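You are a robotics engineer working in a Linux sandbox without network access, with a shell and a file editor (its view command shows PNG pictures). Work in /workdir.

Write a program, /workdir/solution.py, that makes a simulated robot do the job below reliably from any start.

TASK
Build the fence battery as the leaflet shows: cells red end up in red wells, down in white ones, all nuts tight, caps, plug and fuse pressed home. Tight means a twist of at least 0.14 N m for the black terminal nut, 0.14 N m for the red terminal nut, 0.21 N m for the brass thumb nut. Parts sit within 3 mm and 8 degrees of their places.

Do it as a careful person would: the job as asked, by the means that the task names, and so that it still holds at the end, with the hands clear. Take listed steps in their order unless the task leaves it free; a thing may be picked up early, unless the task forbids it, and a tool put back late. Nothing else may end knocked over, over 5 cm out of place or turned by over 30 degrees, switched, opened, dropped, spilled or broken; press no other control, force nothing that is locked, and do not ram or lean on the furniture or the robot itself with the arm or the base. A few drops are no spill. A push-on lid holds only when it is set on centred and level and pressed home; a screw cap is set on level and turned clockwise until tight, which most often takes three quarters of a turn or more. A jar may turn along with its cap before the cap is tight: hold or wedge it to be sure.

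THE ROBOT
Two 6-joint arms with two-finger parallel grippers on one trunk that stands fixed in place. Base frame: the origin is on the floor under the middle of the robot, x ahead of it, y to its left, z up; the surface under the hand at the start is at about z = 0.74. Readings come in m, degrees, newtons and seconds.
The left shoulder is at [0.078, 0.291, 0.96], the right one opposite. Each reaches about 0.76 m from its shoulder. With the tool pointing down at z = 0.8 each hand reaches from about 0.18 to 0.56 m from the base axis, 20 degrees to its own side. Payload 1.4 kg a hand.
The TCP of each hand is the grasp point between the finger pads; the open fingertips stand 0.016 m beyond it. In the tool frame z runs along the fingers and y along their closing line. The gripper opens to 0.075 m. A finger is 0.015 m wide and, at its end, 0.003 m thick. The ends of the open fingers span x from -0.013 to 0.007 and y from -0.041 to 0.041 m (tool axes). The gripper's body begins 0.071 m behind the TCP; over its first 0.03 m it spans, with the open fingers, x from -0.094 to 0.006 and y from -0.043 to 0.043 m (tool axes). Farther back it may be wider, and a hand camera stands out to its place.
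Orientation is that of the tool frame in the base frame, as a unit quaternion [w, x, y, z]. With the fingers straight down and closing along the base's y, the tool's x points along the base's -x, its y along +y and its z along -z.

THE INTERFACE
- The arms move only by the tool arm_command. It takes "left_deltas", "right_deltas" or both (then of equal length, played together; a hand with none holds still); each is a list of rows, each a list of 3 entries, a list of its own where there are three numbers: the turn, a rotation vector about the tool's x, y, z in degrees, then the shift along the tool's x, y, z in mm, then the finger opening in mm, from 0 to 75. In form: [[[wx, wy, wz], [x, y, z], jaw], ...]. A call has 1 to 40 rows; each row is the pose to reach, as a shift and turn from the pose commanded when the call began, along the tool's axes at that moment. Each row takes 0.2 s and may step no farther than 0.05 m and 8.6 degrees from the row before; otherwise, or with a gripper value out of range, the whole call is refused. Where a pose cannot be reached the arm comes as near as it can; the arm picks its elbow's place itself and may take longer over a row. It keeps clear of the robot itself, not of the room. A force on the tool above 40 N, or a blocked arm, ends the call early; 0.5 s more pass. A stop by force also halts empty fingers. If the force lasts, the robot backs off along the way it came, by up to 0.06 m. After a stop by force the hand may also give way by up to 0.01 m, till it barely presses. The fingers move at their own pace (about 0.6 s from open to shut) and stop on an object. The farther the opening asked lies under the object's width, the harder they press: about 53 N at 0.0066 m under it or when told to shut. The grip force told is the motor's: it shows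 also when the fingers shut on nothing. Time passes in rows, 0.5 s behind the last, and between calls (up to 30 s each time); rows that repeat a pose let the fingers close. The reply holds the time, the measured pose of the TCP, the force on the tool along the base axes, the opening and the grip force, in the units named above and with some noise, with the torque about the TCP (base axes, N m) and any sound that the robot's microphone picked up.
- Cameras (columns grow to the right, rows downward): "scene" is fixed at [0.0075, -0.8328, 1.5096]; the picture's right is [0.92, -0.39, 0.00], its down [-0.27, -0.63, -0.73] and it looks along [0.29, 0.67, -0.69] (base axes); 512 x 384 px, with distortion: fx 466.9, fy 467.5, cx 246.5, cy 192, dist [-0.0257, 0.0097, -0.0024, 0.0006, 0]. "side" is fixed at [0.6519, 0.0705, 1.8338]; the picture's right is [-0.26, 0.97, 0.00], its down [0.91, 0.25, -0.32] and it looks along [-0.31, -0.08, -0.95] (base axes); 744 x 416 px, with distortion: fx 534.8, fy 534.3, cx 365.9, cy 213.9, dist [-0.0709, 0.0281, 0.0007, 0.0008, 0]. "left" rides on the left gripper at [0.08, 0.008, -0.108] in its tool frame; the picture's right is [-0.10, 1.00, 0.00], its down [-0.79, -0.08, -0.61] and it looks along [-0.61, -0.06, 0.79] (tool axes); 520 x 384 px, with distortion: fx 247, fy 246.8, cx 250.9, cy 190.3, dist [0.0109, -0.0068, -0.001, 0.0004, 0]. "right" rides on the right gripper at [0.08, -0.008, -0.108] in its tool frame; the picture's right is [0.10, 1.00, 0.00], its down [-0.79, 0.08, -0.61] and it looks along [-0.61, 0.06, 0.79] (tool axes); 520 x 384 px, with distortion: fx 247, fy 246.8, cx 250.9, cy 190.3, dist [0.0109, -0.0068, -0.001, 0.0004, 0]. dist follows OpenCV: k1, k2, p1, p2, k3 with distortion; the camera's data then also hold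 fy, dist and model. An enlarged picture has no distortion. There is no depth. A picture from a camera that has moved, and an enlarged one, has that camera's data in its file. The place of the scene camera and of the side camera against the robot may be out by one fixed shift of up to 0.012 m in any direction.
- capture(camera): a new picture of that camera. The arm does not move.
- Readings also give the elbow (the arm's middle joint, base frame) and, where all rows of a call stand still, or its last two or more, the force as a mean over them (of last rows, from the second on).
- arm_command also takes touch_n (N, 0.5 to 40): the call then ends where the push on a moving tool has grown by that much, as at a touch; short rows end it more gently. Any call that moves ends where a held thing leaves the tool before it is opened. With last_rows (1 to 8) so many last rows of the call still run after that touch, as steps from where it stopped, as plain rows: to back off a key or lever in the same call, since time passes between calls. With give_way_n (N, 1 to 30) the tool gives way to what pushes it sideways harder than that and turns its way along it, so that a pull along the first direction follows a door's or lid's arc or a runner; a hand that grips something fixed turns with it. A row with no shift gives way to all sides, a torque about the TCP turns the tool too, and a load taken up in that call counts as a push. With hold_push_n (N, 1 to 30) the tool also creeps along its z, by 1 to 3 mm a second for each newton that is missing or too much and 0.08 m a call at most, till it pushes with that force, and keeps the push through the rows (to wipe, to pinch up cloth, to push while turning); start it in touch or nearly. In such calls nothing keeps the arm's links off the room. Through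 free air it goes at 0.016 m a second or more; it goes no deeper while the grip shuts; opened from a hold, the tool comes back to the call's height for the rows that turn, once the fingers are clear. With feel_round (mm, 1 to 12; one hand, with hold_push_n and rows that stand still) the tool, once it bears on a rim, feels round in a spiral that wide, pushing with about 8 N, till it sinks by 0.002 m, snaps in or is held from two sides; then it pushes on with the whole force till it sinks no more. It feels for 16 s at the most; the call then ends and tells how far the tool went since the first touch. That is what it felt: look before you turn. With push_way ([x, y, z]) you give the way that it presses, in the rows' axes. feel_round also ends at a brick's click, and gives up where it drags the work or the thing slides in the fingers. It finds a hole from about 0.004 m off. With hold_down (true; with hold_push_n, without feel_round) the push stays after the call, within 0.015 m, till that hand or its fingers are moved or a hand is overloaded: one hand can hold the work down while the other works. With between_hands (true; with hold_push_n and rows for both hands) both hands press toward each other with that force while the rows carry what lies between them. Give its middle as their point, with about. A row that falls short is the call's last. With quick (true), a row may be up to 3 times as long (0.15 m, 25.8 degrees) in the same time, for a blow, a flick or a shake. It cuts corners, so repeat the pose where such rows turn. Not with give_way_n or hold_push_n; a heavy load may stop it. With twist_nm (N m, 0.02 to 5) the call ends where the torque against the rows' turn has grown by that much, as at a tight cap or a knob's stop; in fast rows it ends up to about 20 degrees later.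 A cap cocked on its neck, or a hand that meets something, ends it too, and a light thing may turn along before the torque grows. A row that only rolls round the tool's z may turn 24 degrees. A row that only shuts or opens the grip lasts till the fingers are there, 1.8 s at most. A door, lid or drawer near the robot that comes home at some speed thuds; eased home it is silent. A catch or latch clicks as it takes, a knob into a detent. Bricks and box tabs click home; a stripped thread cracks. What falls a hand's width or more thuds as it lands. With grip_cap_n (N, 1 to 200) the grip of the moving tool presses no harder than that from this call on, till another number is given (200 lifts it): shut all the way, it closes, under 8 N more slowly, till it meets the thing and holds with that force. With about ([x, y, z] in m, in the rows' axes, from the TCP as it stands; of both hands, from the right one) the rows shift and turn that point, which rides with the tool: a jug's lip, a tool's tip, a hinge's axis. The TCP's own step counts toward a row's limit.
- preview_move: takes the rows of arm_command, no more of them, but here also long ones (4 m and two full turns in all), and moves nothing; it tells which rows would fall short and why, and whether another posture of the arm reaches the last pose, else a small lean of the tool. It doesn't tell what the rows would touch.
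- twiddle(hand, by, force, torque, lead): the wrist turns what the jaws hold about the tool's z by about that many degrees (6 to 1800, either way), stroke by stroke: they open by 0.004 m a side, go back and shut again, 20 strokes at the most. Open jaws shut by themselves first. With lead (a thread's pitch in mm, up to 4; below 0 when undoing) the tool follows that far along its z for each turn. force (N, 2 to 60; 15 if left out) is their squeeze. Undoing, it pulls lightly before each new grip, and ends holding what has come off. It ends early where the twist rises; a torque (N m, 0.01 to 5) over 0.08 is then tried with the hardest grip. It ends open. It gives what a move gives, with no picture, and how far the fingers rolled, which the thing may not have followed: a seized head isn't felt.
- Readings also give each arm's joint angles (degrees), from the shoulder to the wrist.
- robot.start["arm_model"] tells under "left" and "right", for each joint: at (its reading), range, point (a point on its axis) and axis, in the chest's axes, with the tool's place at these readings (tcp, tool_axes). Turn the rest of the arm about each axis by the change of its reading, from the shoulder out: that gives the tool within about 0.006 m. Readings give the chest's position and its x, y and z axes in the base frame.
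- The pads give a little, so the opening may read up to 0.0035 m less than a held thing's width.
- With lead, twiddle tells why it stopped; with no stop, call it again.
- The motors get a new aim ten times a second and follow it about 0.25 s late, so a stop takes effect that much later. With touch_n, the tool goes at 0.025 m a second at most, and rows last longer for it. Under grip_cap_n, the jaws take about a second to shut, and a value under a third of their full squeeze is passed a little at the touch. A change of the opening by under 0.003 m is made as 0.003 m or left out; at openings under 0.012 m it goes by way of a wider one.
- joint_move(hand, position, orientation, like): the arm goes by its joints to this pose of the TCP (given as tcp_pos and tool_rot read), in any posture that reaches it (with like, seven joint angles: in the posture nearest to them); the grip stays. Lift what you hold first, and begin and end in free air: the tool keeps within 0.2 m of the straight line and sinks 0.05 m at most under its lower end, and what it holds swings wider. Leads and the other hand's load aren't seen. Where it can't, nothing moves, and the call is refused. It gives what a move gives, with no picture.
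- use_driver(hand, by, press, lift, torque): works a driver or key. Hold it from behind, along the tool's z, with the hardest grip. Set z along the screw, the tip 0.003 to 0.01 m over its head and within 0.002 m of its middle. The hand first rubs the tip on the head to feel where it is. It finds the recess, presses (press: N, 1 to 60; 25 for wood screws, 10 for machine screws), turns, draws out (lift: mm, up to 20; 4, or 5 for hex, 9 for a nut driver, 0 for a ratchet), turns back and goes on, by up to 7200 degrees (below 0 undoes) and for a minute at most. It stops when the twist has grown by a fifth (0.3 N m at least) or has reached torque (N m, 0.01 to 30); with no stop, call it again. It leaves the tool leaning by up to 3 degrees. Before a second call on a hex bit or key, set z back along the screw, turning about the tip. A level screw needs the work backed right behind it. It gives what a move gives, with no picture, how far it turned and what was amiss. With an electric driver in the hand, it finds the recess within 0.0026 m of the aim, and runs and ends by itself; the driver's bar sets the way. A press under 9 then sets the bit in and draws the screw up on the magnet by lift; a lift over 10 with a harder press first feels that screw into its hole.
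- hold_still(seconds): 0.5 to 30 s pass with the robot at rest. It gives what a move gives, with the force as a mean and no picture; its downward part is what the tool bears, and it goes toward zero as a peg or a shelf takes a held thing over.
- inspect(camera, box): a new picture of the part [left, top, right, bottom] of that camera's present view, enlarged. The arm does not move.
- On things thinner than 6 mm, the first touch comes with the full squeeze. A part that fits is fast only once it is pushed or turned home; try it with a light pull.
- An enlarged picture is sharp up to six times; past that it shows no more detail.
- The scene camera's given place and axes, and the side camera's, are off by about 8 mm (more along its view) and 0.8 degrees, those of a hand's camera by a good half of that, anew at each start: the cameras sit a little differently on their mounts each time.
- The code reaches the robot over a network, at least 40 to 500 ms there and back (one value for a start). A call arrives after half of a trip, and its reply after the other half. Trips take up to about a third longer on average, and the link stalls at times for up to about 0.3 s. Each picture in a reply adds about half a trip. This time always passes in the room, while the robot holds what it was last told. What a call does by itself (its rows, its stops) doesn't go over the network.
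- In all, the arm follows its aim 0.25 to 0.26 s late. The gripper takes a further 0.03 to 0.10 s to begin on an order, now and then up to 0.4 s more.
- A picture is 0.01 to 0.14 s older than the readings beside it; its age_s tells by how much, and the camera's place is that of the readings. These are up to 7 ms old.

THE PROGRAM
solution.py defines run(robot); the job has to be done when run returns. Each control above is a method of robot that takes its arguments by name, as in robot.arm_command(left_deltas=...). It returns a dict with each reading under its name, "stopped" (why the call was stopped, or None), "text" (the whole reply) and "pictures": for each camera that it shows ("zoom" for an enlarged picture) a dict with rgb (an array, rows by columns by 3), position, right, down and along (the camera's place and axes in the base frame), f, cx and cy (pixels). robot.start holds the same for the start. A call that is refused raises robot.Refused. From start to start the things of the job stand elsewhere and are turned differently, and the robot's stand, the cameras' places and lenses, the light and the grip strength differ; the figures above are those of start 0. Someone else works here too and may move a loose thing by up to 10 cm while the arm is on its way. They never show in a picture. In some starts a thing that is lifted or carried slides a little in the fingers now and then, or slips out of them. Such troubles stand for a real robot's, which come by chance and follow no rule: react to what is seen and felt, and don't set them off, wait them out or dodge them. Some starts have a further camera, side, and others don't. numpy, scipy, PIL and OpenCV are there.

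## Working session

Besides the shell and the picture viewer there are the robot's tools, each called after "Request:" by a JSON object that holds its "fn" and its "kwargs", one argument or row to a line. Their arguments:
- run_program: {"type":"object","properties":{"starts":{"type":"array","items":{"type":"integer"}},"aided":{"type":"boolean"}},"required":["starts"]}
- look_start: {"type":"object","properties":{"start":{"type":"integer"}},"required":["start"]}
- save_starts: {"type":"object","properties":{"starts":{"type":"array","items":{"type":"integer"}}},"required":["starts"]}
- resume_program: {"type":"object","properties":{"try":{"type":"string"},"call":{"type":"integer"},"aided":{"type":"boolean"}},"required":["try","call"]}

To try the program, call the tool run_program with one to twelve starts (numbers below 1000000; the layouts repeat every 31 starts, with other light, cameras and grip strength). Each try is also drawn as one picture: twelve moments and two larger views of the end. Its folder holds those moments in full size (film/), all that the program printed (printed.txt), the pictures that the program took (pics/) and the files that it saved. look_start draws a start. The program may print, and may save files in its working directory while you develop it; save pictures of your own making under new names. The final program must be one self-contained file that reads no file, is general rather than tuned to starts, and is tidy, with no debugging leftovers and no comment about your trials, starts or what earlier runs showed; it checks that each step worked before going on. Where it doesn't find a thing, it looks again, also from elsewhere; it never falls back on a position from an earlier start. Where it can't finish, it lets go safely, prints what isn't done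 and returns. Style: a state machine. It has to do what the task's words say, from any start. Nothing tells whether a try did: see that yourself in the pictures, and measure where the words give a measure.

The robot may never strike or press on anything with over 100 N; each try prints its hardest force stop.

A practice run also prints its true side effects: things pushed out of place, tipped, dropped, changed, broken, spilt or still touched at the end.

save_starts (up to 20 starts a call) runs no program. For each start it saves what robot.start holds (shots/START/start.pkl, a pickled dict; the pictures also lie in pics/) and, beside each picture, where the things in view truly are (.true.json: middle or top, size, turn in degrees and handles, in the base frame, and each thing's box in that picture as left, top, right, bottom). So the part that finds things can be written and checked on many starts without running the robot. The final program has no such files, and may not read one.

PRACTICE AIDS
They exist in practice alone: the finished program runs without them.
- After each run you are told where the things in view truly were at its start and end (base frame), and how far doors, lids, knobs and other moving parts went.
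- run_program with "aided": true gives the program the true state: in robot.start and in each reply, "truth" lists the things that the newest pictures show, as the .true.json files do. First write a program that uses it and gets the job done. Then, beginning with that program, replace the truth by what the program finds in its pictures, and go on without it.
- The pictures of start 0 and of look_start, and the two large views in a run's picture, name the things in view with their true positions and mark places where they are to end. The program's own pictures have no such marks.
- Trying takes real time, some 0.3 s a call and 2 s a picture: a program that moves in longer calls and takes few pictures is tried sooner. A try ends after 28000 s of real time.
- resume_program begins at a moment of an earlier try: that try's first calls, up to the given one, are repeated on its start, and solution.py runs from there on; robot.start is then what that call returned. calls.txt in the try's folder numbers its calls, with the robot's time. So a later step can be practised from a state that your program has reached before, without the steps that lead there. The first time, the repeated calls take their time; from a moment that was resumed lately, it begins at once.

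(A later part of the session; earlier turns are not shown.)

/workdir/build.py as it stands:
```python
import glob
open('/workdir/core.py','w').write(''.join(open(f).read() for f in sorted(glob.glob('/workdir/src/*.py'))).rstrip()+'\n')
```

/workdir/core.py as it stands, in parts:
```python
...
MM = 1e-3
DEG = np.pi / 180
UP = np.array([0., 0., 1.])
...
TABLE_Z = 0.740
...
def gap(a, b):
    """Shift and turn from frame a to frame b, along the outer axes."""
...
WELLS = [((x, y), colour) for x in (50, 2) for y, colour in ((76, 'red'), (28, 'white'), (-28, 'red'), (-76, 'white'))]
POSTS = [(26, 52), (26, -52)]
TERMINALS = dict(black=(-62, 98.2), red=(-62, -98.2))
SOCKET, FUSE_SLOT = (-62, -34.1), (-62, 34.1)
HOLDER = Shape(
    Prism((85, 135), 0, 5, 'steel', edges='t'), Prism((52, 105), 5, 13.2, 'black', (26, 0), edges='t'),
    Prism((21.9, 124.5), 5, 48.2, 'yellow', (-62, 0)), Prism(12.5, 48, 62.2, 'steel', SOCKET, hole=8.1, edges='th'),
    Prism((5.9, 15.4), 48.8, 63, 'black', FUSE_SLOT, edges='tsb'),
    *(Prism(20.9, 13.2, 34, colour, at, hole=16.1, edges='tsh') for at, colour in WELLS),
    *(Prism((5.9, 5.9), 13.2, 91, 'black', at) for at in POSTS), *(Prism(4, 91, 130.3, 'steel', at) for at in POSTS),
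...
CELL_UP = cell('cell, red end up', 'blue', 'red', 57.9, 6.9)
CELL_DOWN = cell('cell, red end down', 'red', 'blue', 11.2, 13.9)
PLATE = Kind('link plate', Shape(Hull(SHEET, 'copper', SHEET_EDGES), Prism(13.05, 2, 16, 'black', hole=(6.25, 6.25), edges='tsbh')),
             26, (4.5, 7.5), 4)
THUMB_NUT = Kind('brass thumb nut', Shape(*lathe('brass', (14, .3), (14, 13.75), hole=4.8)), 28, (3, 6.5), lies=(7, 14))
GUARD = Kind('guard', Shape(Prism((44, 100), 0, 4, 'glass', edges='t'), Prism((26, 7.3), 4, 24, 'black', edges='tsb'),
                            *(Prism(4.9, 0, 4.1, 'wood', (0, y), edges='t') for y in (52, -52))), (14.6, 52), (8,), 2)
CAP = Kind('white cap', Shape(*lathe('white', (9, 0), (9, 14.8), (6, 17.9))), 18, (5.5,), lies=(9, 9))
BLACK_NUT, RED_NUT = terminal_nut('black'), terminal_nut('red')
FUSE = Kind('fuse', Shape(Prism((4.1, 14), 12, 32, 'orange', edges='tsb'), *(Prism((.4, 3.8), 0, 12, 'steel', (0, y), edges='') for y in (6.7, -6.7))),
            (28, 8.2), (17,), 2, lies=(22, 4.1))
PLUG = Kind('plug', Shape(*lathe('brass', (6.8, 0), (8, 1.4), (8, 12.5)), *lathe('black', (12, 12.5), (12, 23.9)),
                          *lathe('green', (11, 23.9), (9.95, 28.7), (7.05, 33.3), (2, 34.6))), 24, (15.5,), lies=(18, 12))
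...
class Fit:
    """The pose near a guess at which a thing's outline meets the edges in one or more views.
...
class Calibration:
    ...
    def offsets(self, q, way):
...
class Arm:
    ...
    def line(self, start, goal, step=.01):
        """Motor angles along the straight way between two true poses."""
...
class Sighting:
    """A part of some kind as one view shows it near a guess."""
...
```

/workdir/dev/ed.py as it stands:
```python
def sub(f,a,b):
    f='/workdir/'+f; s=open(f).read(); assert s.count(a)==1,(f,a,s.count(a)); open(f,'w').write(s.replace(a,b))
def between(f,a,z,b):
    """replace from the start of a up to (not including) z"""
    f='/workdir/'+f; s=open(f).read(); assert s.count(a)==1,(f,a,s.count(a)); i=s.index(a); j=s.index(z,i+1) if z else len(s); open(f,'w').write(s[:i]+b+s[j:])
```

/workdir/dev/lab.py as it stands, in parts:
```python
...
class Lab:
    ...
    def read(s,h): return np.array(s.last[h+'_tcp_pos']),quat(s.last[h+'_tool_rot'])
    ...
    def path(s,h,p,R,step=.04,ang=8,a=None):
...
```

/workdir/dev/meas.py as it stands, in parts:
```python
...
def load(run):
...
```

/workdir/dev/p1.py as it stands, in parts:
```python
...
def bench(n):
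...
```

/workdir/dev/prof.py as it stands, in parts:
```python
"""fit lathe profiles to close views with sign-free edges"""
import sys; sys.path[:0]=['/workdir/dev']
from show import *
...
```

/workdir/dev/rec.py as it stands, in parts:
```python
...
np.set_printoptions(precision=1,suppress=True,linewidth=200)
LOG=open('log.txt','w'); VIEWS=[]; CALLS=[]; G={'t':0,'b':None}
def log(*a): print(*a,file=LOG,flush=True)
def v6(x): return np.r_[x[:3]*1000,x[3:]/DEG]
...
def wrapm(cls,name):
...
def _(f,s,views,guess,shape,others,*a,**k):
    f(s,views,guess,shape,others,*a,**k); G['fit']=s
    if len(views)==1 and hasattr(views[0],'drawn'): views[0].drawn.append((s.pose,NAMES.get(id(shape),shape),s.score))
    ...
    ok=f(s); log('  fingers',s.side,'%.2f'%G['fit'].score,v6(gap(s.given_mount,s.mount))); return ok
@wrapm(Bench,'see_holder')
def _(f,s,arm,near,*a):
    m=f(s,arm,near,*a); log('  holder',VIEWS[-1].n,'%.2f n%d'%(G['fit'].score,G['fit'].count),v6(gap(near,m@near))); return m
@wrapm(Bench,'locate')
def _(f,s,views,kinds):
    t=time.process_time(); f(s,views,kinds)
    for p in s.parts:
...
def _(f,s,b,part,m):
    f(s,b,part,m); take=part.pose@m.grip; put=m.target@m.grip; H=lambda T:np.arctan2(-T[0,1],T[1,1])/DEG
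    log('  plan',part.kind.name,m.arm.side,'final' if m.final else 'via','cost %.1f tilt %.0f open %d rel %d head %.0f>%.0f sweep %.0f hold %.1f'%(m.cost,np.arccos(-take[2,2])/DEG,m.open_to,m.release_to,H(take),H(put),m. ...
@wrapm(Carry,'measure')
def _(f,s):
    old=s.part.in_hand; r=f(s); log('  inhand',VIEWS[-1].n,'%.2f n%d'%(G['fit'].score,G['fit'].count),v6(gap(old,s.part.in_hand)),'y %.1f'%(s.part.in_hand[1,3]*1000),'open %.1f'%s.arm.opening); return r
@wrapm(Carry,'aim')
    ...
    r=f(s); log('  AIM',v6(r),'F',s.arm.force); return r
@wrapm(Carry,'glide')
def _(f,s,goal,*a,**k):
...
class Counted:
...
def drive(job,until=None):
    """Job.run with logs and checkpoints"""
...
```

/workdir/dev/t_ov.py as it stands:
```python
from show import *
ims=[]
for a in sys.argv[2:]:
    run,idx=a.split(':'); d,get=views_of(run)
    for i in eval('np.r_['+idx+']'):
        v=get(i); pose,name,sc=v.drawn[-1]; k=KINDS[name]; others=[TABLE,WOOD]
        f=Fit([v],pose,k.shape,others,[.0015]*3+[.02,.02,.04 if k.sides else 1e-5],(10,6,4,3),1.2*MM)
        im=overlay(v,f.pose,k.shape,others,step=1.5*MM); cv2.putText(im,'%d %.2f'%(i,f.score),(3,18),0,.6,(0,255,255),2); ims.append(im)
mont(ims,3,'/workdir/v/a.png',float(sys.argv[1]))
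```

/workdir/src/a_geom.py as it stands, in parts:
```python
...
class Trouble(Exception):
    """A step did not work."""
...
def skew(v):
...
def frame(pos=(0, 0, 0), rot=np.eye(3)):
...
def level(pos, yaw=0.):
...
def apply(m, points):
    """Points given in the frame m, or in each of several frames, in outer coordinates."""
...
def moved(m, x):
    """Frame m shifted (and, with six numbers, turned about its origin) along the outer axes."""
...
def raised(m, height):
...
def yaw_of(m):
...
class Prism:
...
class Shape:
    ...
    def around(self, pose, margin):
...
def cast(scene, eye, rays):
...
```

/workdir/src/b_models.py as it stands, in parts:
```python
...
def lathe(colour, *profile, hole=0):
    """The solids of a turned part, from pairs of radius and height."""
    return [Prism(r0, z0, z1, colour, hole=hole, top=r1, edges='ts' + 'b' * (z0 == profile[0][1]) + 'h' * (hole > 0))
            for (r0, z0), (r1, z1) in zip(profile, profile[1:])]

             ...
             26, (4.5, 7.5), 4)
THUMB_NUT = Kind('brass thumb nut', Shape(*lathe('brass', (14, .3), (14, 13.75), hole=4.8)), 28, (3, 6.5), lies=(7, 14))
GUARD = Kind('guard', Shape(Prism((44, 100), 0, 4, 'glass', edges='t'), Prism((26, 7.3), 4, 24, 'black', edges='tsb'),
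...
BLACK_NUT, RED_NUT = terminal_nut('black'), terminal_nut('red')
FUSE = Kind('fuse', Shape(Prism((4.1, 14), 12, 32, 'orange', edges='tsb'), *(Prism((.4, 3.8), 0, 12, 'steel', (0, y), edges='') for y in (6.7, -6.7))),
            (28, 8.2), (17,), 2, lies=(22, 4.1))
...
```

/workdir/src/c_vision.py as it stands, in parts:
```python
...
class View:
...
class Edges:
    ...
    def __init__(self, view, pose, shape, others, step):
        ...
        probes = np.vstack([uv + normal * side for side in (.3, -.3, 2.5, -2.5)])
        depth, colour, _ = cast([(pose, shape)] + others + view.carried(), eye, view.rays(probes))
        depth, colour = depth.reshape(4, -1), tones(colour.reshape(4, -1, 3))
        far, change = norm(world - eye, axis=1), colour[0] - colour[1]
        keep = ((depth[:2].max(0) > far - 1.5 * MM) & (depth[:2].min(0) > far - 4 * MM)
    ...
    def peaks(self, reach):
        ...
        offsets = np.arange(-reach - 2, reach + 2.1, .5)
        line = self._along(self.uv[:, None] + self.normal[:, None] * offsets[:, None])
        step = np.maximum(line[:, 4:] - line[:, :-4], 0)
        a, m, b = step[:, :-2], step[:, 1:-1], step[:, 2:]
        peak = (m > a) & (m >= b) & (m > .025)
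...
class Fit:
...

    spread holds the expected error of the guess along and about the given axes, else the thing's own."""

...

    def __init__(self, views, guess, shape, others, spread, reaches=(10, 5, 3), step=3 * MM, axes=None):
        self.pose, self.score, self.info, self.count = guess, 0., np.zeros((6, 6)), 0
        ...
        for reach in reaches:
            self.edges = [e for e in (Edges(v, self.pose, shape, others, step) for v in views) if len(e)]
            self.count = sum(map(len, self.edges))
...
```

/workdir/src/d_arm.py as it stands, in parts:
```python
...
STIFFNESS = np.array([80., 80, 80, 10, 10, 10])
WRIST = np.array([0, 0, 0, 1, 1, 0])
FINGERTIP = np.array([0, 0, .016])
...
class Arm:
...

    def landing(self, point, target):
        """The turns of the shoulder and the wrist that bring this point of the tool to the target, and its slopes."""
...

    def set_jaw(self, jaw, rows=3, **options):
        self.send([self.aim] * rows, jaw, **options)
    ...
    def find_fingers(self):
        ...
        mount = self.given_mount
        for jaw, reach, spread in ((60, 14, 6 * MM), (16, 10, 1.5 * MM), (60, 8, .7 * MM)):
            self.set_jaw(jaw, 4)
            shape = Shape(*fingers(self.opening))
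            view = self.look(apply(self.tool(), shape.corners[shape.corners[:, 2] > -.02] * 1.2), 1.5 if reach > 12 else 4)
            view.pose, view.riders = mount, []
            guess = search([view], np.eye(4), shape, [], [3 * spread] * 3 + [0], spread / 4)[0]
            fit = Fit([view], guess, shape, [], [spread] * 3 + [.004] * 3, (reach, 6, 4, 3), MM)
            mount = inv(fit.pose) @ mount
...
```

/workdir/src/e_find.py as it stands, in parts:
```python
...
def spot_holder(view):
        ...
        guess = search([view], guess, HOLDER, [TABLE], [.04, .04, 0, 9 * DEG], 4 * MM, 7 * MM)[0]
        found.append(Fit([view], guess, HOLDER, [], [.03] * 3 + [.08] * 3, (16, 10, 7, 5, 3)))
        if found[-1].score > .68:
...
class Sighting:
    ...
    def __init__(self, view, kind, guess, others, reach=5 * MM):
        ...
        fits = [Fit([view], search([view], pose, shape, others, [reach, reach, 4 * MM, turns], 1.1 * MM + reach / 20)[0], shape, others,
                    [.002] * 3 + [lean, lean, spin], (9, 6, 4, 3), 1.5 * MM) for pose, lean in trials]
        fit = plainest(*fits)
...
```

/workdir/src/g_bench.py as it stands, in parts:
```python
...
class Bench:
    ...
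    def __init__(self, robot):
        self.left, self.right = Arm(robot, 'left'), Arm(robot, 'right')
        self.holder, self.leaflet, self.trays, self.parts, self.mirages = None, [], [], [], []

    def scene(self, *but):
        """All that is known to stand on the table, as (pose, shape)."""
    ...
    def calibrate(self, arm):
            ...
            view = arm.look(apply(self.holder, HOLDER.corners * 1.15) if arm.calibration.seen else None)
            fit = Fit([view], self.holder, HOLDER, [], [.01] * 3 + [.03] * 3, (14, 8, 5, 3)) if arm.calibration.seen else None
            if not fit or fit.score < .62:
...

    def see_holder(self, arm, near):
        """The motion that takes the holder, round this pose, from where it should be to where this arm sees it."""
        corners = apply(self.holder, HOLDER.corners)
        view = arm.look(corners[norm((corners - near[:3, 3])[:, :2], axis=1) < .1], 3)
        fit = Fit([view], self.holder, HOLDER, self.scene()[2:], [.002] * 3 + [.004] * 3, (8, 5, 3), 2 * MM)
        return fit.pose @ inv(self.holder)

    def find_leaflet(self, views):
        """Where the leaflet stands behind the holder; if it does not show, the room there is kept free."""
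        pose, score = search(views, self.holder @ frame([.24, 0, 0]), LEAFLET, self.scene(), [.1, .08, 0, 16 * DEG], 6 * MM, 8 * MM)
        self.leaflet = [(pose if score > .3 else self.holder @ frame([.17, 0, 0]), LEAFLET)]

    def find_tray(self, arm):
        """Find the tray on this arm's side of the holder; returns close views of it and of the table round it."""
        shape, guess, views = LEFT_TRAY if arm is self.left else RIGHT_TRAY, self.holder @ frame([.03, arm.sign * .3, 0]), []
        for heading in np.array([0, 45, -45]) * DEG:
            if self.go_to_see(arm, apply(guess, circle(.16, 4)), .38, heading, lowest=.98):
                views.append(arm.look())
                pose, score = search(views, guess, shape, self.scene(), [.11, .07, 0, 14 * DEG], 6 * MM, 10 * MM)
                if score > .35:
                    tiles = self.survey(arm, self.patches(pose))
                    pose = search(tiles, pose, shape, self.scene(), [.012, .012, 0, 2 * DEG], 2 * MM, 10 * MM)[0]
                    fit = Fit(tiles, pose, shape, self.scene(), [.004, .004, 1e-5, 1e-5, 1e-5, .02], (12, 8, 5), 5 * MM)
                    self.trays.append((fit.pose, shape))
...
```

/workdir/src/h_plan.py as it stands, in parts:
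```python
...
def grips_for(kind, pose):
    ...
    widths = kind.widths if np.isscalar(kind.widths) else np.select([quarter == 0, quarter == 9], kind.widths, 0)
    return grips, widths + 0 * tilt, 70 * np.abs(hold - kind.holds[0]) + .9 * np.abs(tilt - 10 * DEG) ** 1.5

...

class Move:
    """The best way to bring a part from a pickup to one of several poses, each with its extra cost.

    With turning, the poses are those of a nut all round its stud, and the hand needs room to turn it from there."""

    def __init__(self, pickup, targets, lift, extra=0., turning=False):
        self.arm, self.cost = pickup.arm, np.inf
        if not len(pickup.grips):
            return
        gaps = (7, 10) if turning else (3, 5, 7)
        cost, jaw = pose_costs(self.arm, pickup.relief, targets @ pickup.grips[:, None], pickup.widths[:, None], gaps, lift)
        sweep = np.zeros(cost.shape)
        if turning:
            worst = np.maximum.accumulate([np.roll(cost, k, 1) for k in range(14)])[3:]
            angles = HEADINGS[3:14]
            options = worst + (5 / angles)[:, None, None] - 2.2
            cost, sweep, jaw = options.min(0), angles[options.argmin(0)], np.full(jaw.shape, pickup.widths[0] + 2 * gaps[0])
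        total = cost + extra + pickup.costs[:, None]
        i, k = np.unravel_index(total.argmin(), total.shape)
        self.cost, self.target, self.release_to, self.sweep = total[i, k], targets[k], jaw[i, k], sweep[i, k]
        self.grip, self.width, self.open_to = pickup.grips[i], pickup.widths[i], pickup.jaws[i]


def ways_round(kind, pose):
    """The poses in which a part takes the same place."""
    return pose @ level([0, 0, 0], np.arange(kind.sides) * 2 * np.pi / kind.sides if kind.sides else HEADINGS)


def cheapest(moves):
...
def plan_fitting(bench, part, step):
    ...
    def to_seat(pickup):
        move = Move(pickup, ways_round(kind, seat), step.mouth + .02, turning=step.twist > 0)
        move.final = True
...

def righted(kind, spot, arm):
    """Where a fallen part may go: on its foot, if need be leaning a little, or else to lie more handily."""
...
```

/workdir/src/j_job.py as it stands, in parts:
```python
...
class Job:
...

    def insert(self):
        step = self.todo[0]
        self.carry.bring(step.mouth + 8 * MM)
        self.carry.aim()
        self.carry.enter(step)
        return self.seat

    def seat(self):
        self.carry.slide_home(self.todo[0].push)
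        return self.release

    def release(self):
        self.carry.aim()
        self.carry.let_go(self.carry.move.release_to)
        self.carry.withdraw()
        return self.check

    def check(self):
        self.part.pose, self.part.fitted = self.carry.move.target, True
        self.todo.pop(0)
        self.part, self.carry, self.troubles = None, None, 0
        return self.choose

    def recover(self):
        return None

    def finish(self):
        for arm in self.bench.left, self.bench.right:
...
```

View /workdir/v/a.png

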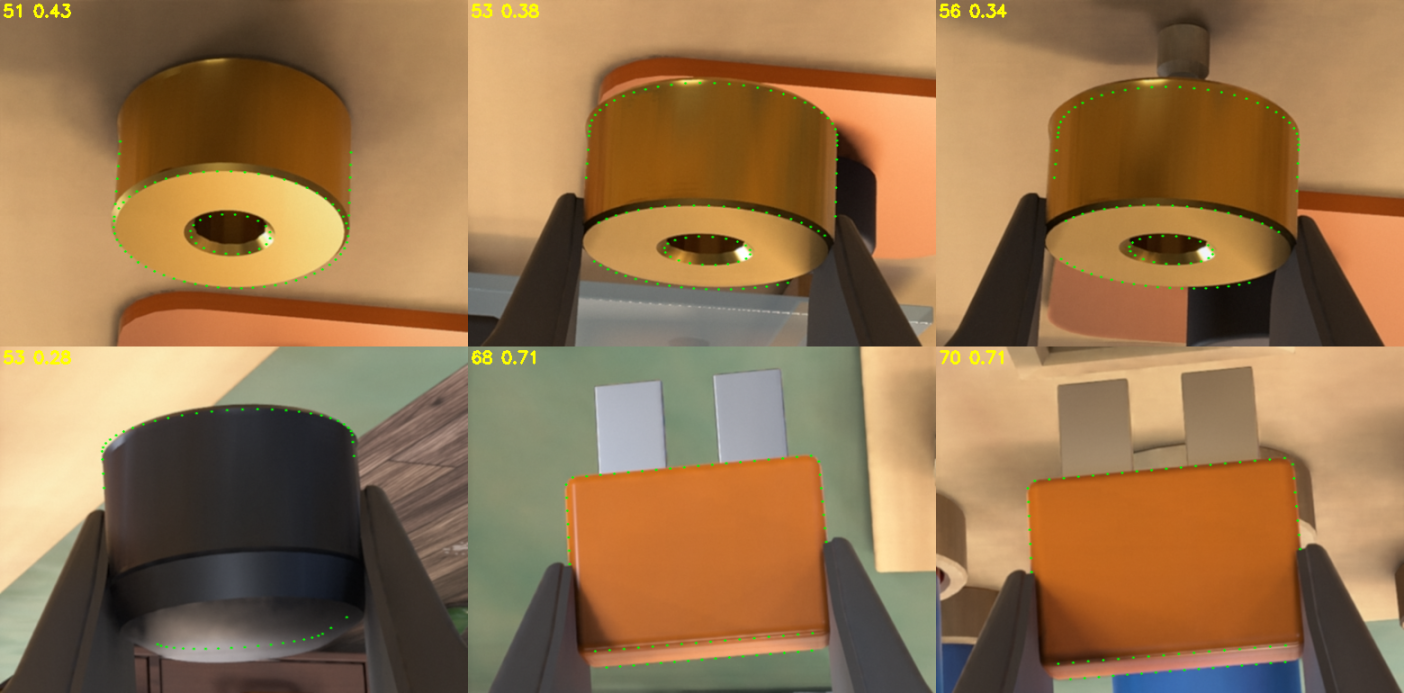

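```bash
cd /workdir && cat > /tmp/e2.py <<'EOF'
import sys; sys.path[:0]=['/workdir/dev']
from ed import *
between('src/c_vision.py',"        depth, colour, _ = cast([(pose, shape)] + others","        far, change = norm(world",'''        rays = view.rays(probes)
        own, rest = cast([(pose, shape)], eye, rays), cast(others + view.carried(), eye, rays)
        front = own[0] < rest[0] + 3 * MM
        depth, colour = np.where(front, own[0], rest[0]).reshape(4, -1), tones(np.where(front[:, None], own[1], rest[1]).reshape(4, -1, 3))
''')
between('src/c_vision.py',"        line = self._along(self.uv[:, None] + self.normal","        a, m, b = step",'''        line = self.view.sample(self.view.tones, self.uv[:, None] + self.normal[:, None] * offsets[:, None])
        step = line[:, 4:] - line[:, :-4]
        step = np.maximum(np.einsum('pkc,pc->pk', step, self.change), .45 * norm(step, axis=2))
''')
sub('src/b_models.py',"*(Prism((.4, 3.8), 0, 12, 'steel', (0, y), edges='') for y in (6.7, -6.7))","*(Prism((.4, 3.8), 0, 12, 'glass', (0, y), edges='sb') for y in (6.7, -6.7))")
EOF
python3 /tmp/e2.py && python3 build.py && cd dev && python3 t_fit.py 025_start3 025_start8 | cut -c1-48 | paste - - && python3 t_ov.py .9 025_start3:51,53,56 025_start8:53,68,70
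```

```text
51 sight brass thumb nu 0.44 > 0.47 n118 shown 0	52 sight brass thumb nu 0.44 > 0.50 n118 shown 0
53 measure brass thumb nu 0.44 > 0.47 n130 shown	56 measure brass thumb nu 0.33 > 0.36 n123 shown
57 sight brass thumb nu 0.36 > 0.45 n141 shown 0	58 sight white cap 0.46 > 0.72 n96 shown 0.99 {'
59 sight white cap 0.33 > 0.61 n94 shown 0.99 {'	51 sight black terminal 0.51 > 0.71 n104 shown 1
52 sight black terminal 0.47 > 0.58 n103 shown 1	53 measure black terminal 0.35 > 0.23 n65 shown 
56 measure black terminal 0.26 > 0.23 n65 shown 	57 sight black terminal 0.43 > 0.62 n105 shown 1
58 sight plug 0.42 > 0.52 n173 shown 1.00 {'blac	59 sight plug 0.47 > 0.54 n176 shown 1.00 {'blac
60 measure plug 0.35 > 0.55 n138 shown 0.98 {'bl	63 measure plug 0.27 > 0.49 n134 shown 0.99 {'bl
64 sight plug 0.42 > 0.50 n170 shown 1.00 {'blac	65 sight fuse 0.55 > 0.26 n168 shown 1.00 {'oran
66 sight fuse 0.62 > 0.43 n179 shown 1.00 {'oran	67 measure fuse 0.77 > 0.55 n155 shown 0.99 {'or
70 measure fuse 0.65 > 0.19 n151 shown 0.99 {'or	71 sight fuse 0.48 > 0.44 n169 shown 1.00 {'oran
72 sight cell, red end  0.59 > 0.60 n297 shown 1	73 sight cell, red end  0.55 > 0.43 n296 shown 1
74 measure cell, red end  0.58 > 0.68 n241 shown	77 measure cell, red end  0.65 > 0.62 n247 shown
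78 sight cell, red end  0.57 > 0.56 n297 shown 1	79 sight cell, red end  0.68 > 0.64 n278 shown 1
80 sight cell, red end  0.70 > 0.55 n262 shown 1	81 measure cell, red end  0.76 > 0.74 n226 shown
84 measure cell, red end  0.72 > 0.73 n224 shown	85 sight cell, red end  0.02 > 0.09 n279 shown 1
```

View /workdir/v/a.png

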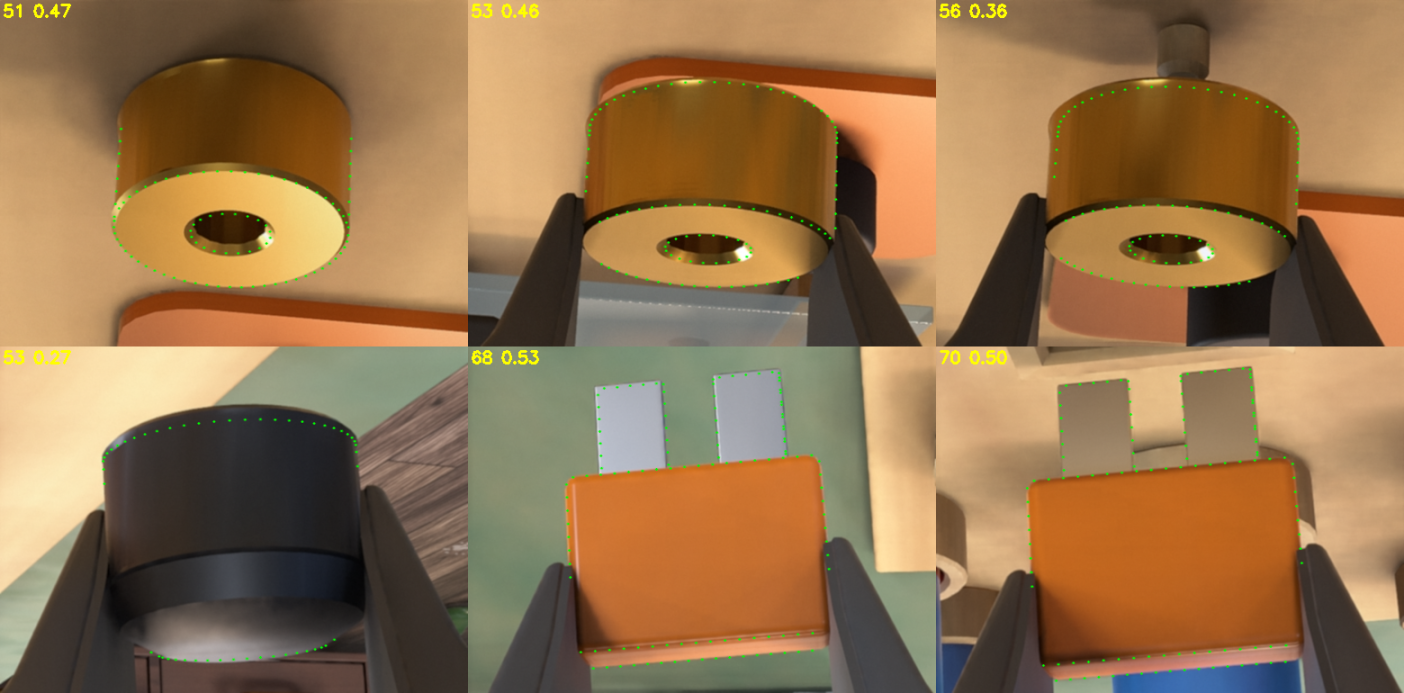

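```bash
cd /workdir && cat > /tmp/e3.py <<'EOF'
import sys; sys.path[:0]=['/workdir/dev']
from ed import *
between('src/c_vision.py',"    def __init__(self, views, guess, shape, others, spread, reaches","            self.edges = [e for",'''    def __init__(self, views, guess, shape, others, spread, within, step=3 * MM, axes=None):
        self.pose, self.score, self.info, self.count = guess, 0., np.zeros((6, 6)), 0
        scale = np.kron(np.eye(2), np.eye(3) if axes is None else guess[:3, :3].T @ axes) / spread
        prior, drift = scale @ scale.T, np.zeros(6)
        size = np.median([view.f / norm(apply(guess, shape.middle) - view.pose[:3, 3]) for view in views])
        first, last = max(6, within * size), max(3, 2 * self.FLAW * size)
        for reach in np.geomspace(first, last, 2 + round(np.log(first / last) / .6)).round():
''')
sub('src/c_vision.py','''    spread holds the expected error of the guess along and about the given axes, else the thing's own."""''','''    spread holds the expected error of the guess along and about the given axes, else the thing's own;
    within is how far from the outline the edges are sought."""''')
sub('src/d_arm.py',"for jaw, reach, spread in ((60, 14, 6 * MM), (16, 10, 1.5 * MM), (60, 8, .7 * MM)):","for jaw, zoom, spread in ((60, 1.5, 6 * MM), (16, 4, 1.5 * MM), (60, 4, .7 * MM)):")
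sub('src/d_arm.py',"1.5 if reach > 12 else 4)","zoom)")
sub('src/d_arm.py',"[.004] * 3, (reach, 6, 4, 3), MM)","[.004] * 3, MM + spread / 2, MM)")
sub('src/e_find.py',"[.08] * 3, (16, 10, 7, 5, 3))","[.08] * 3, .02)")
sub('src/e_find.py',"[lean, lean, spin], (9, 6, 4, 3), 1.5 * MM)","[lean, lean, spin], 2 * MM, 1.5 * MM)")
sub('src/g_bench.py',"[.03] * 3, (14, 8, 5, 3))","[.03] * 3, .013)")
sub('src/g_bench.py',"1e-5, .02], (12, 8, 5), 5 * MM)","1e-5, .02], 8 * MM, 5 * MM)")
sub('src/g_bench.py',"[.004] * 3, (8, 5, 3), 2 * MM)","[.004] * 3, 4 * MM, 2 * MM)")
for f in('dev/t_fit.py','dev/t_ov.py'):
    s=open(f).read().replace('(10,6,4,3)','2*MM').replace('(6,4,3)','2*MM').replace('[.02,.02,','[.04,.04,'); open(f,'w').write(s)
EOF
python3 /tmp/e3.py && python3 build.py && cd dev && python3 t_fit.py 025_start3 025_start8 | cut -c1-48 | paste - - && python3 t_ov.py .9 025_start3:51,53,56 025_start8:53,60,73
```

```text
51 sight brass thumb nu 0.44 > 0.48 n118 shown 0	52 sight brass thumb nu 0.44 > 0.54 n132 shown 0
53 measure brass thumb nu 0.44 > 0.53 n131 shown	56 measure brass thumb nu 0.33 > 0.42 n126 shown
57 sight brass thumb nu 0.36 > 0.51 n136 shown 0	58 sight white cap 0.46 > 0.73 n96 shown 0.99 {'
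59 sight white cap 0.33 > 0.68 n94 shown 0.99 {'	51 sight black terminal 0.51 > 0.70 n104 shown 1
52 sight black terminal 0.47 > 0.62 n104 shown 1	53 measure black terminal 0.35 > 0.71 n62 shown 
56 measure black terminal 0.26 > 0.77 n62 shown 	57 sight black terminal 0.43 > 0.66 n105 shown 1
58 sight plug 0.42 > 0.54 n171 shown 1.00 {'blac	59 sight plug 0.47 > 0.53 n172 shown 1.00 {'blac
60 measure plug 0.35 > 0.59 n141 shown 0.98 {'bl	63 measure plug 0.27 > 0.56 n133 shown 0.99 {'bl
64 sight plug 0.42 > 0.46 n171 shown 1.00 {'blac	65 sight fuse 0.55 > 0.46 n168 shown 1.00 {'oran
66 sight fuse 0.62 > 0.46 n179 shown 1.00 {'oran	67 measure fuse 0.77 > 0.55 n146 shown 0.99 {'or
70 measure fuse 0.65 > 0.58 n147 shown 0.99 {'or	71 sight fuse 0.48 > 0.45 n177 shown 1.00 {'oran
72 sight cell, red end  0.59 > 0.60 n297 shown 1	73 sight cell, red end  0.55 > 0.43 n296 shown 1
74 measure cell, red end  0.58 > 0.68 n244 shown	77 measure cell, red end  0.65 > 0.62 n248 shown
78 sight cell, red end  0.57 > 0.56 n297 shown 1	79 sight cell, red end  0.68 > 0.64 n281 shown 1
80 sight cell, red end  0.70 > 0.54 n260 shown 1	81 measure cell, red end  0.76 > 0.75 n226 shown
84 measure cell, red end  0.72 > 0.73 n223 shown	85 sight cell, red end  0.02 > 0.10 n282 shown 1
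```

View /workdir/v/a.png

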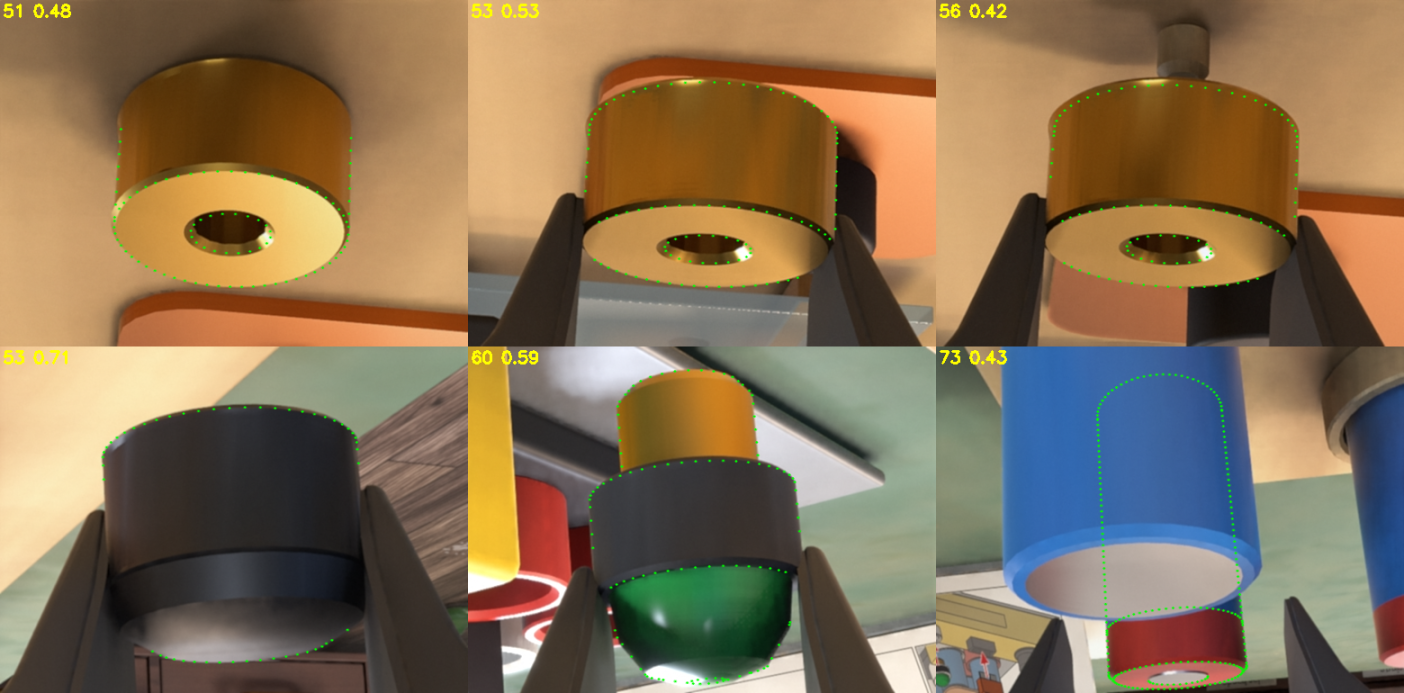

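```bash
cd /workdir && cat > /tmp/e4.py <<'EOF'
import sys; sys.path[:0]=['/workdir/dev']
from ed import *
sub('src/b_models.py',"*lathe('brass', (14, .3), (14, 13.75), hole=4.8)","*lathe('brass', (13.35, 0), (14, .55), (14, 13.42), (13.44, 14), hole=4.8)")
sub('src/b_models.py'," + 'h' * (hole > 0))",")")
EOF
python3 /tmp/e4.py && python3 build.py && cd dev && python3 t_fit.py 025_start3 | cut -c1-148 && python3 t_ov.py .7 025_start3:51,52,53,56,57,58
```

```text
51 sight brass thumb nu 0.44 > 0.70 n149 shown 0.98 {'brass': 0.94} [-1.2 -0.4  0.5]
52 sight brass thumb nu 0.44 > 0.71 n123 shown 0.98 {'brass': 0.99} [-0.7 -0.3  0.1]
53 measure brass thumb nu 0.44 > 0.72 n110 shown 0.99 {'brass': 0.98} [-1.2  0.   0.1]
56 measure brass thumb nu 0.33 > 0.58 n109 shown 0.99 {'brass': 0.99} [-3.3 -0.7  1. ]
57 sight brass thumb nu 0.36 > 0.75 n129 shown 0.98 {'brass': 0.98} [-0.7 -0.3  0.3]
58 sight white cap 0.46 > 0.73 n96 shown 0.99 {'white': 0.83} [ 0.  -0.1 -0.2]
59 sight white cap 0.33 > 0.68 n94 shown 0.99 {'white': 0.92} [-1.1  0.1  0.8]
```

```bash
cd /workdir && cat > /tmp/e5.py <<'EOF'
import sys; sys.path[:0]=['/workdir/dev']
from ed import *
sub('src/d_arm.py',"WRIST = np.array([0, 0, 0, 1, 1, 0])","WRIST = np.array([0, 0, 0, 1, 1, 1])")
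between('src/d_arm.py',"    def landing(self","    def set_jaw",'''    def landing(self, target):
        """The turns of the shoulder and the wrist that bring the foot of the load to a pose, and the foot's slopes."""
        tool, jac = self.tool(), self.chain.jacobian(self.q)[1]
        foot = tool @ self.load.in_hand
        slopes = np.vstack([jac[:3] - skew(foot[:3, 3] - tool[:3, 3]) @ jac[3:], jac[5]])
        turns = np.zeros(6)
        turns[[1, 3, 4, 5]] = np.linalg.solve(slopes[:, [1, 3, 4, 5]], gap(foot, target)[[0, 1, 2, 5]] * [1, 1, 1, self.load.kind.sides > 0])
        return turns, slopes

    def trim(self, target, within=.8 * MM, tries=2):
        """Set the wrist so that the shoulder alone will bring the foot of the load down on the target."""
        for attempt in range(tries + 1):
            turns, slopes = self.landing(target)
            miss = slopes @ (turns * WRIST)
            miss = norm((miss - slopes[:, 1] * miss[2] / slopes[2, 1]) * [1, 1, 1, .04])
            if miss < within + attempt * .3 * MM or attempt == tries:
                return miss
            self.tremble([self.aim + turns * WRIST * (.7 if attempt else 1)] * 2, WRIST)

    def land(self, target, beyond=7 * MM):
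        """Lower the load by the shoulder alone, on an arc that friction cannot bend."""
        turns, slopes = self.landing(target)
        shoulder = np.eye(6)[1]
        first = shoulder * (self.rest_aim(self.q) + DEAD_BAND - self.aim)
        rest = shoulder * (turns[1] - beyond / slopes[2, 1])
        self.send([self.aim + first + rest * k for k in (0, .25, .5, .75, 1, 1)])
        self.goal = self.q.copy()

''')
between('src/g_bench.py',"    def see_holder","    def find_leaflet",'''    def see_holder(self, arm, near):
        """The holder's pose as this arm sees it round a point; what is known of its place follows suit."""
        corners = apply(self.holder, HOLDER.corners)
        view, others = arm.look(corners[norm((corners - near)[:, :2], axis=1) < .1], 3), self.scene()[2:]
        spread = [.002] * 3 + [.004, .004, .01]
        fit = Fit([view], self.holder, HOLDER, others, spread, 4 * MM, 2 * MM)
        if fit.score < .5:
            guess = search([view], self.holder, HOLDER, others, [.016, .016, 0, 6 * DEG], 2 * MM, 5 * MM)[0]
            fit = plainest(fit, Fit([view], guess, HOLDER, others, spread, 4 * MM, 2 * MM))
        if fit.score < .3:
            self.holder_lost = True
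            raise Trouble('the cell holder is not where it was seen')
        local = apply(inv(fit.pose), near)
        self.shift_holder(level([*near[:2], TABLE_Z], yaw_of(fit.pose)) @ frame([*-local[:2], 0]))
        return fit.pose

    def shift_holder(self, pose):
        for part in self.parts:
            if part.fitted:
                part.pose = pose @ inv(self.holder) @ part.pose
        self.holder = pose

''')
sub('src/g_bench.py',"self.mirages = None, [], [], [], []\n","self.mirages = None, [], [], [], []\n        self.holder_lost = False\n")

# planning
sub('src/h_plan.py',".9 * np.abs(tilt - 10 * DEG) ** 1.5",".9 * np.abs(tilt - 10 * DEG) ** 1.5 + 6 * np.maximum(0, tilt - 25 * DEG)")
between('src/h_plan.py',"class Move:","def ways_round",'''class Move:
    """The best way to bring a part from a pickup to one of several poses, each with its extra cost."""

    def __init__(self, pickup, targets, lift, extra=0.):
        self.arm, self.cost = pickup.arm, np.inf
        if not len(pickup.grips):
            return
        cost, jaw = pose_costs(self.arm, pickup.relief, targets @ pickup.grips[:, None], pickup.widths[:, None], (3, 5, 7), lift)
        total = cost + extra + pickup.costs[:, None]
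        i, k = np.unravel_index(total.argmin(), total.shape)
        self.cost, self.target, self.release_to = total[i, k], targets[k], jaw[i, k]
        self.grip, self.width, self.open_to = pickup.grips[i], pickup.widths[i], pickup.jaws[i]


class Turning:
    """The best way for an arm to turn a nut down to its seat: a grip, and the angle it can sweep clockwise from there."""

    def __init__(self, arm, relief, kind, seat):
        grips, _, extra = grips_for(kind, seat)
        cost = pose_costs(arm, relief, seat @ grips, kind.widths, (7,), .025)[0] + .5 * extra
        worst = np.maximum.accumulate([np.roll(cost, k, 1) for k in range(20)])[3:]
        total = worst + 6 / HEADINGS[3:20, None, None]
        n, *best = np.unravel_index(total.argmin(), total.shape)
        self.arm, self.cost, self.sweep, self.target = arm, total.min(), HEADINGS[3 + n], seat
        self.grip, self.width, self.open_to = grips[tuple(best)], kind.widths, kind.widths + 14


''')
sub('src/h_plan.py',"step.mouth + .02, turning=step.twist > 0)","step.mouths[0] + .025)")
sub('src/h_plan.py',"def righted(",'''def plan_turning(bench, part, step):
    best = cheapest([Turning(arm, bench.relief(arm, part), part.kind, bench.holder @ step.seat) for arm in (bench.left, bench.right)])
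    if best.cost == np.inf:
        raise Trouble(f'no arm can turn the {part.kind.name}')
    return best


def righted(''')
EOF
python3 /tmp/e5.py
cat > src/i_work.py <<'EOF'

# ---------------------------------------------------------------- handling one part

class Step:
    """One step of the leaflet: a kind of part and its seat on the holder, in mm.

    mouths: the heights at which its foot has to find a way in; push: the force that takes it home;
    twist: the torque that makes it tight."""

    def __init__(self, kind, at, z, mouths, push=0., twist=0.):
        self.kind, self.seat, self.mouths = kind, frame(np.r_[at, z] * MM), (np.array(mouths) - z) * MM
        self.push, self.twist = push, twist


STEPS = [*(Step(CELL_UP, at, 14, [34]) for at, colour in WELLS if colour == 'red'),
         *(Step(CELL_DOWN, at, 14, [34]) for at, colour in WELLS if colour == 'white'),
         *(Step(PLATE, at, 84, [131, 91]) for at in POSTS),
         *(Step(THUMB_NUT, at, 100, [131], twist=.21) for at in POSTS),
         Step(GUARD, (26, 0), 114, [131]),
         *(Step(CAP, at, 118, [131], push=28) for at in POSTS),
         Step(RED_NUT, TERMINALS['red'], 54, [68], twist=.14), Step(BLACK_NUT, TERMINALS['black'], 54, [68], twist=.14),
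         Step(FUSE, FUSE_SLOT, 51, [63], push=28), Step(PLUG, SOCKET, 49.8, [62.2], push=28)]


class Carry:
    """One part on its way, in one hand."""

    def __init__(self, bench, part, move):
        self.bench, self.part, self.kind, self.move, self.arm = bench, part, part.kind, move, move.arm
        self.target, self.seat = move.target, inv(bench.holder) @ move.target

    # -- picking up

    def reach_over(self, pose):
        """How far the fingertips come below the top of the part when they hold it at this pose."""
        return apply(pose, self.kind.shape.corners)[:, 2].max() - apply(pose @ self.move.grip, FINGERTIP)[2]

    def sight(self, reach):
        """Look at the resting part again; returns how far it lies from where it was thought to be."""
        part = self.part
        view = self.arm.look(self.kind.shape.around(part.pose, reach + 3 * MM))
        seen = Sighting(view, self.kind, part.pose, self.bench.scene(part), reach)
        if seen.score < .2:
            self.bench.lose(part)
            raise Trouble(f'the {self.kind.name} is not where it was seen')
        change, part.pose = gap(part.pose, seen.pose), seen.pose
        return norm(change * [1, 1, .5, .04, .04, .04])

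    def approach(self):
        """Bring the open hand over the part; True if it lies as the move was planned for."""
        pose = self.part.pose
        self.bench.take_turn(self.arm)
        self.bench.travel(self.arm, raised(pose @ self.move.grip, self.reach_over(pose) + .018), self.move.open_to)
        return self.sight(10 * MM) < 7 * MM

    def glide(self, goal, step=4 * MM, push=0.):
        self.arm.shake(self.arm.line(self.arm.tool_at(self.arm.goal), goal, step), push=push)

    def straddle(self):
        """Lower the open fingers round the part."""
        arm, part, grip = self.arm, self.part, self.move.grip
        arm.settle(raised(part.pose @ grip, self.reach_over(part.pose) + 6 * MM), 1.2 * MM, 2)
        self.glide(part.pose @ grip)
        self.sight(5 * MM)
        if norm(gap(part.pose @ grip, arm.tool())[:3] * [1, .7, .7]) > 2 * MM:
            arm.settle(part.pose @ grip, 1.2 * MM, 2)

    def grasp(self):
        self.straddle()
        self.shut()
        self.glide(raised(self.arm.tool(), .03), 6 * MM)
        self.measure()

    def shut(self, force=200):
        """Close the fingers on the part, which squares it up between the pads."""
        arm, part, planned = self.arm, self.part, inv(self.move.grip)
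        arm.set_jaw(0, grip_cap_n=force)
        if not arm.gripping(self.move.width):
            raise Trouble(f'the fingers did not close on the {self.kind.name} as they should')
        part.in_hand = moved(planned, gap(planned, inv(arm.tool()) @ part.pose) * [1, 0, 1, 0, 1, 0])
        part.pose, arm.load = None, part

    def held(self):
        """The pose of the part in the hand."""
        if not self.arm.gripping(self.move.width):
            raise Trouble(f'the {self.kind.name} left the fingers')
        return self.arm.tool() @ self.part.in_hand

    def measure(self):
        """See how the part sits in the hand, where it can slide and swing between the pads."""
        shape, others = self.kind.shape, self.bench.scene()
        view = self.arm.look(shape.around(self.held(), 8 * MM))
        view.riders = view.riders[:1]
        near, closing = view.tool @ self.part.in_hand, view.tool[:3, 1]
        far = search([view], near, shape, others, [.011, .011, 0, .2], 1.2 * MM, 2 * MM, view.tool[:3, [2, 0, 1]])[0]
        spread = [2 * MM, MM, 2 * MM, .012, .03, .04 if self.kind.sides else 1e-5]
        axes = np.c_[np.cross(closing, near[:3, 2]), closing, near[:3, 2]]
        fit = plainest(*(Fit([view], guess, shape, others, spread, 2 * MM, 1.2 * MM, axes) for guess in (near, far)))
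        if fit.score > .3:
            self.part.in_hand = inv(view.tool) @ fit.pose

    # -- putting down

    def tool_for(self, pose):
        return pose @ inv(self.part.in_hand)

    def bring(self, height):
        """Carry the part to this height over its target."""
        self.bench.travel(self.arm, self.tool_for(raised(self.target, height)))
        self.held()

    def set_down(self):
        self.bring(.03)
        self.measure()
        self.arm.settle(self.tool_for(raised(self.target, .016)), 2 * MM, 2)
        self.glide(self.tool_for(raised(self.target, -2 * MM)), 3 * MM, 1.)
        if gap(self.target, self.held())[2] > 4 * MM:
            raise Trouble(f'something is in the way of setting the {self.kind.name} down')

    def let_go(self, jaw):
        arm, part = self.arm, self.part
        part.pose, part.in_hand, arm.load = arm.tool() @ part.in_hand, None, None
        arm.follow([arm.q])
        arm.set_jaw(jaw)

    def withdraw(self):
        self.glide(raised(self.arm.tool(), self.reach_over(self.part.pose) + .012), 6 * MM)

    # -- fitting

    def see_seat(self):
        self.target = self.bench.see_holder(self.arm, self.target[:3, 3]) @ self.seat

    def aim(self):
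        """Measure the seat and the held part; returns how far the part lies from its seat."""
        self.held()
        self.see_seat()
        self.measure()
        return gap(self.target, self.held())

    def enter(self, height):
        """Feel the part into a mouth at this height over its seat."""
        arm = self.arm
        for offset in np.vstack([np.zeros((2, 3)), circle(2.2 * MM, 5), circle(4 * MM, 7)]) + height * UP:
            arm.settle(self.tool_for(moved(self.target, offset + 7 * MM * UP)), 3 * MM, 2, point=self.part.in_hand[:3, 3])
            self.aim()
            mouth = moved(self.target, offset)
            arm.trim(mouth)
            arm.land(mouth)
            arm.shake([arm.solve(self.tool_for(raised(mouth, -3 * MM)))[0]] * 4, push=np.array([.5, 1, 1.5, 1.5]))
            miss = self.aim()
            if miss[2] < height - 2.5 * MM and norm(miss[:2]) < 4 * MM:
                return
        raise Trouble(f'the {self.kind.name} did not go into its place')

    def slide(self, height=0., push=2.5):
        """Let the part slide down to this height over its seat, or as far as it goes."""
        path = self.arm.line(self.arm.tool(), self.tool_for(raised(self.target, height)), 3 * MM)
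        self.arm.shake(path + path[-1:] * 2, push=push)

    def press(self, force):
        seated = self.arm.solve(self.tool_for(self.target))[0]
        self.arm.shake([seated] * 16, push=force * np.interp(range(16), [0, 8, 11, 15], [.1, 1, 1, .05]))

    def resting(self):
        """Measure the seat and the part that rests on it; returns how far the part lies from its seat."""
        self.see_seat()
        self.sight(4 * MM)
        return gap(self.target, self.part.pose)
EOF
cat > /tmp/e6.py <<'EOF'
import sys; sys.path[:0]=['/workdir/dev']
from ed import *
between('src/j_job.py',"    def insert(self)","    def recover",'''    def insert(self):
        carry, step = self.carry, self.todo[0]
        carry.bring(step.mouths[0] + .022)
        carry.aim()
        carry.enter(step.mouths[0])
        carry.slide()
        return self.press if step.push else self.release

    def press(self):
        self.carry.aim()
        self.carry.press(self.todo[0].push)
        return self.release

    def release(self):
        self.carry.aim()
        self.carry.let_go(self.carry.move.release_to)
        self.carry.withdraw()
        return self.check

    def check(self):
        self.carry.resting()
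        self.part.pose, self.part.fitted = self.bench.holder @ self.carry.seat, True
        self.todo.pop(0)
        self.part, self.carry, self.troubles = None, None, 0
        return self.choose

''')
between('dev/rec.py',"@wrapm(Bench,'see_holder')","@wrapm(Bench,'locate')",'''@wrapm(Bench,'see_holder')
def _(f,s,arm,near,*a):
    old=s.holder; loc=apply(inv(old),near); n0=len(FITS)
    try: m=f(s,arm,near,*a); log('  holder',VIEWS[-1].n,' '.join('%.2f'%x for x in FITS[n0:]),'n%d'%G['fit'].count,v6(gap(old@frame(loc),m@frame(loc)))); return m
    except Trouble: log('  holder',VIEWS[-1].n,'LOST',FITS[n0:]); raise
''')
sub('dev/rec.py',"f(s,views,guess,shape,others,*a,**k); G['fit']=s","f(s,views,guess,shape,others,*a,**k); G['fit']=s; FITS.append(s.score)")
sub('dev/rec.py',"CALLS=[];","CALLS=[]; FITS=[];")
sub('dev/rec.py',"'final' if m.final else 'via'","'turn' if hasattr(m,'sweep') else 'final' if m.final else 'via'")
sub('dev/rec.py',"m.release_to,H(take),H(put),m.sweep/DEG","getattr(m,'release_to',0),H(take),H(put),getattr(m,'sweep',0)/DEG")
sub('dev/rec.py',"old=s.part.in_hand; r=f(s); log('  inhand',VIEWS[-1].n,'%.2f n%d'%(G['fit'].score,G['fit'].count)","old=s.part.in_hand; r=f(s); log('  inhand',VIEWS[-1].n,'%.2f %.2f n%d'%(*FITS[-2:],G['fit'].count)")
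sub('dev/rec.py',"@wrapm(Carry,'glide')","""@wrapm(Carry,'resting')
def _(f,s):
    r=f(s); log('  RESTING',v6(r)); return r
@wrapm(Carry,'glide')""")
EOF
python3 /tmp/e6.py; python3 build.py; cat > solution.py <<'EOF'
import sys; sys.path[:0]=['/workdir/dev']
from rec import *
def run(robot):
    drive(Job(Counted(robot)),lambda j:j.todo[0].kind is PLATE and j.state.__name__=='release')
EOF
python3 -c "import core"
```

```text
(no output)
```

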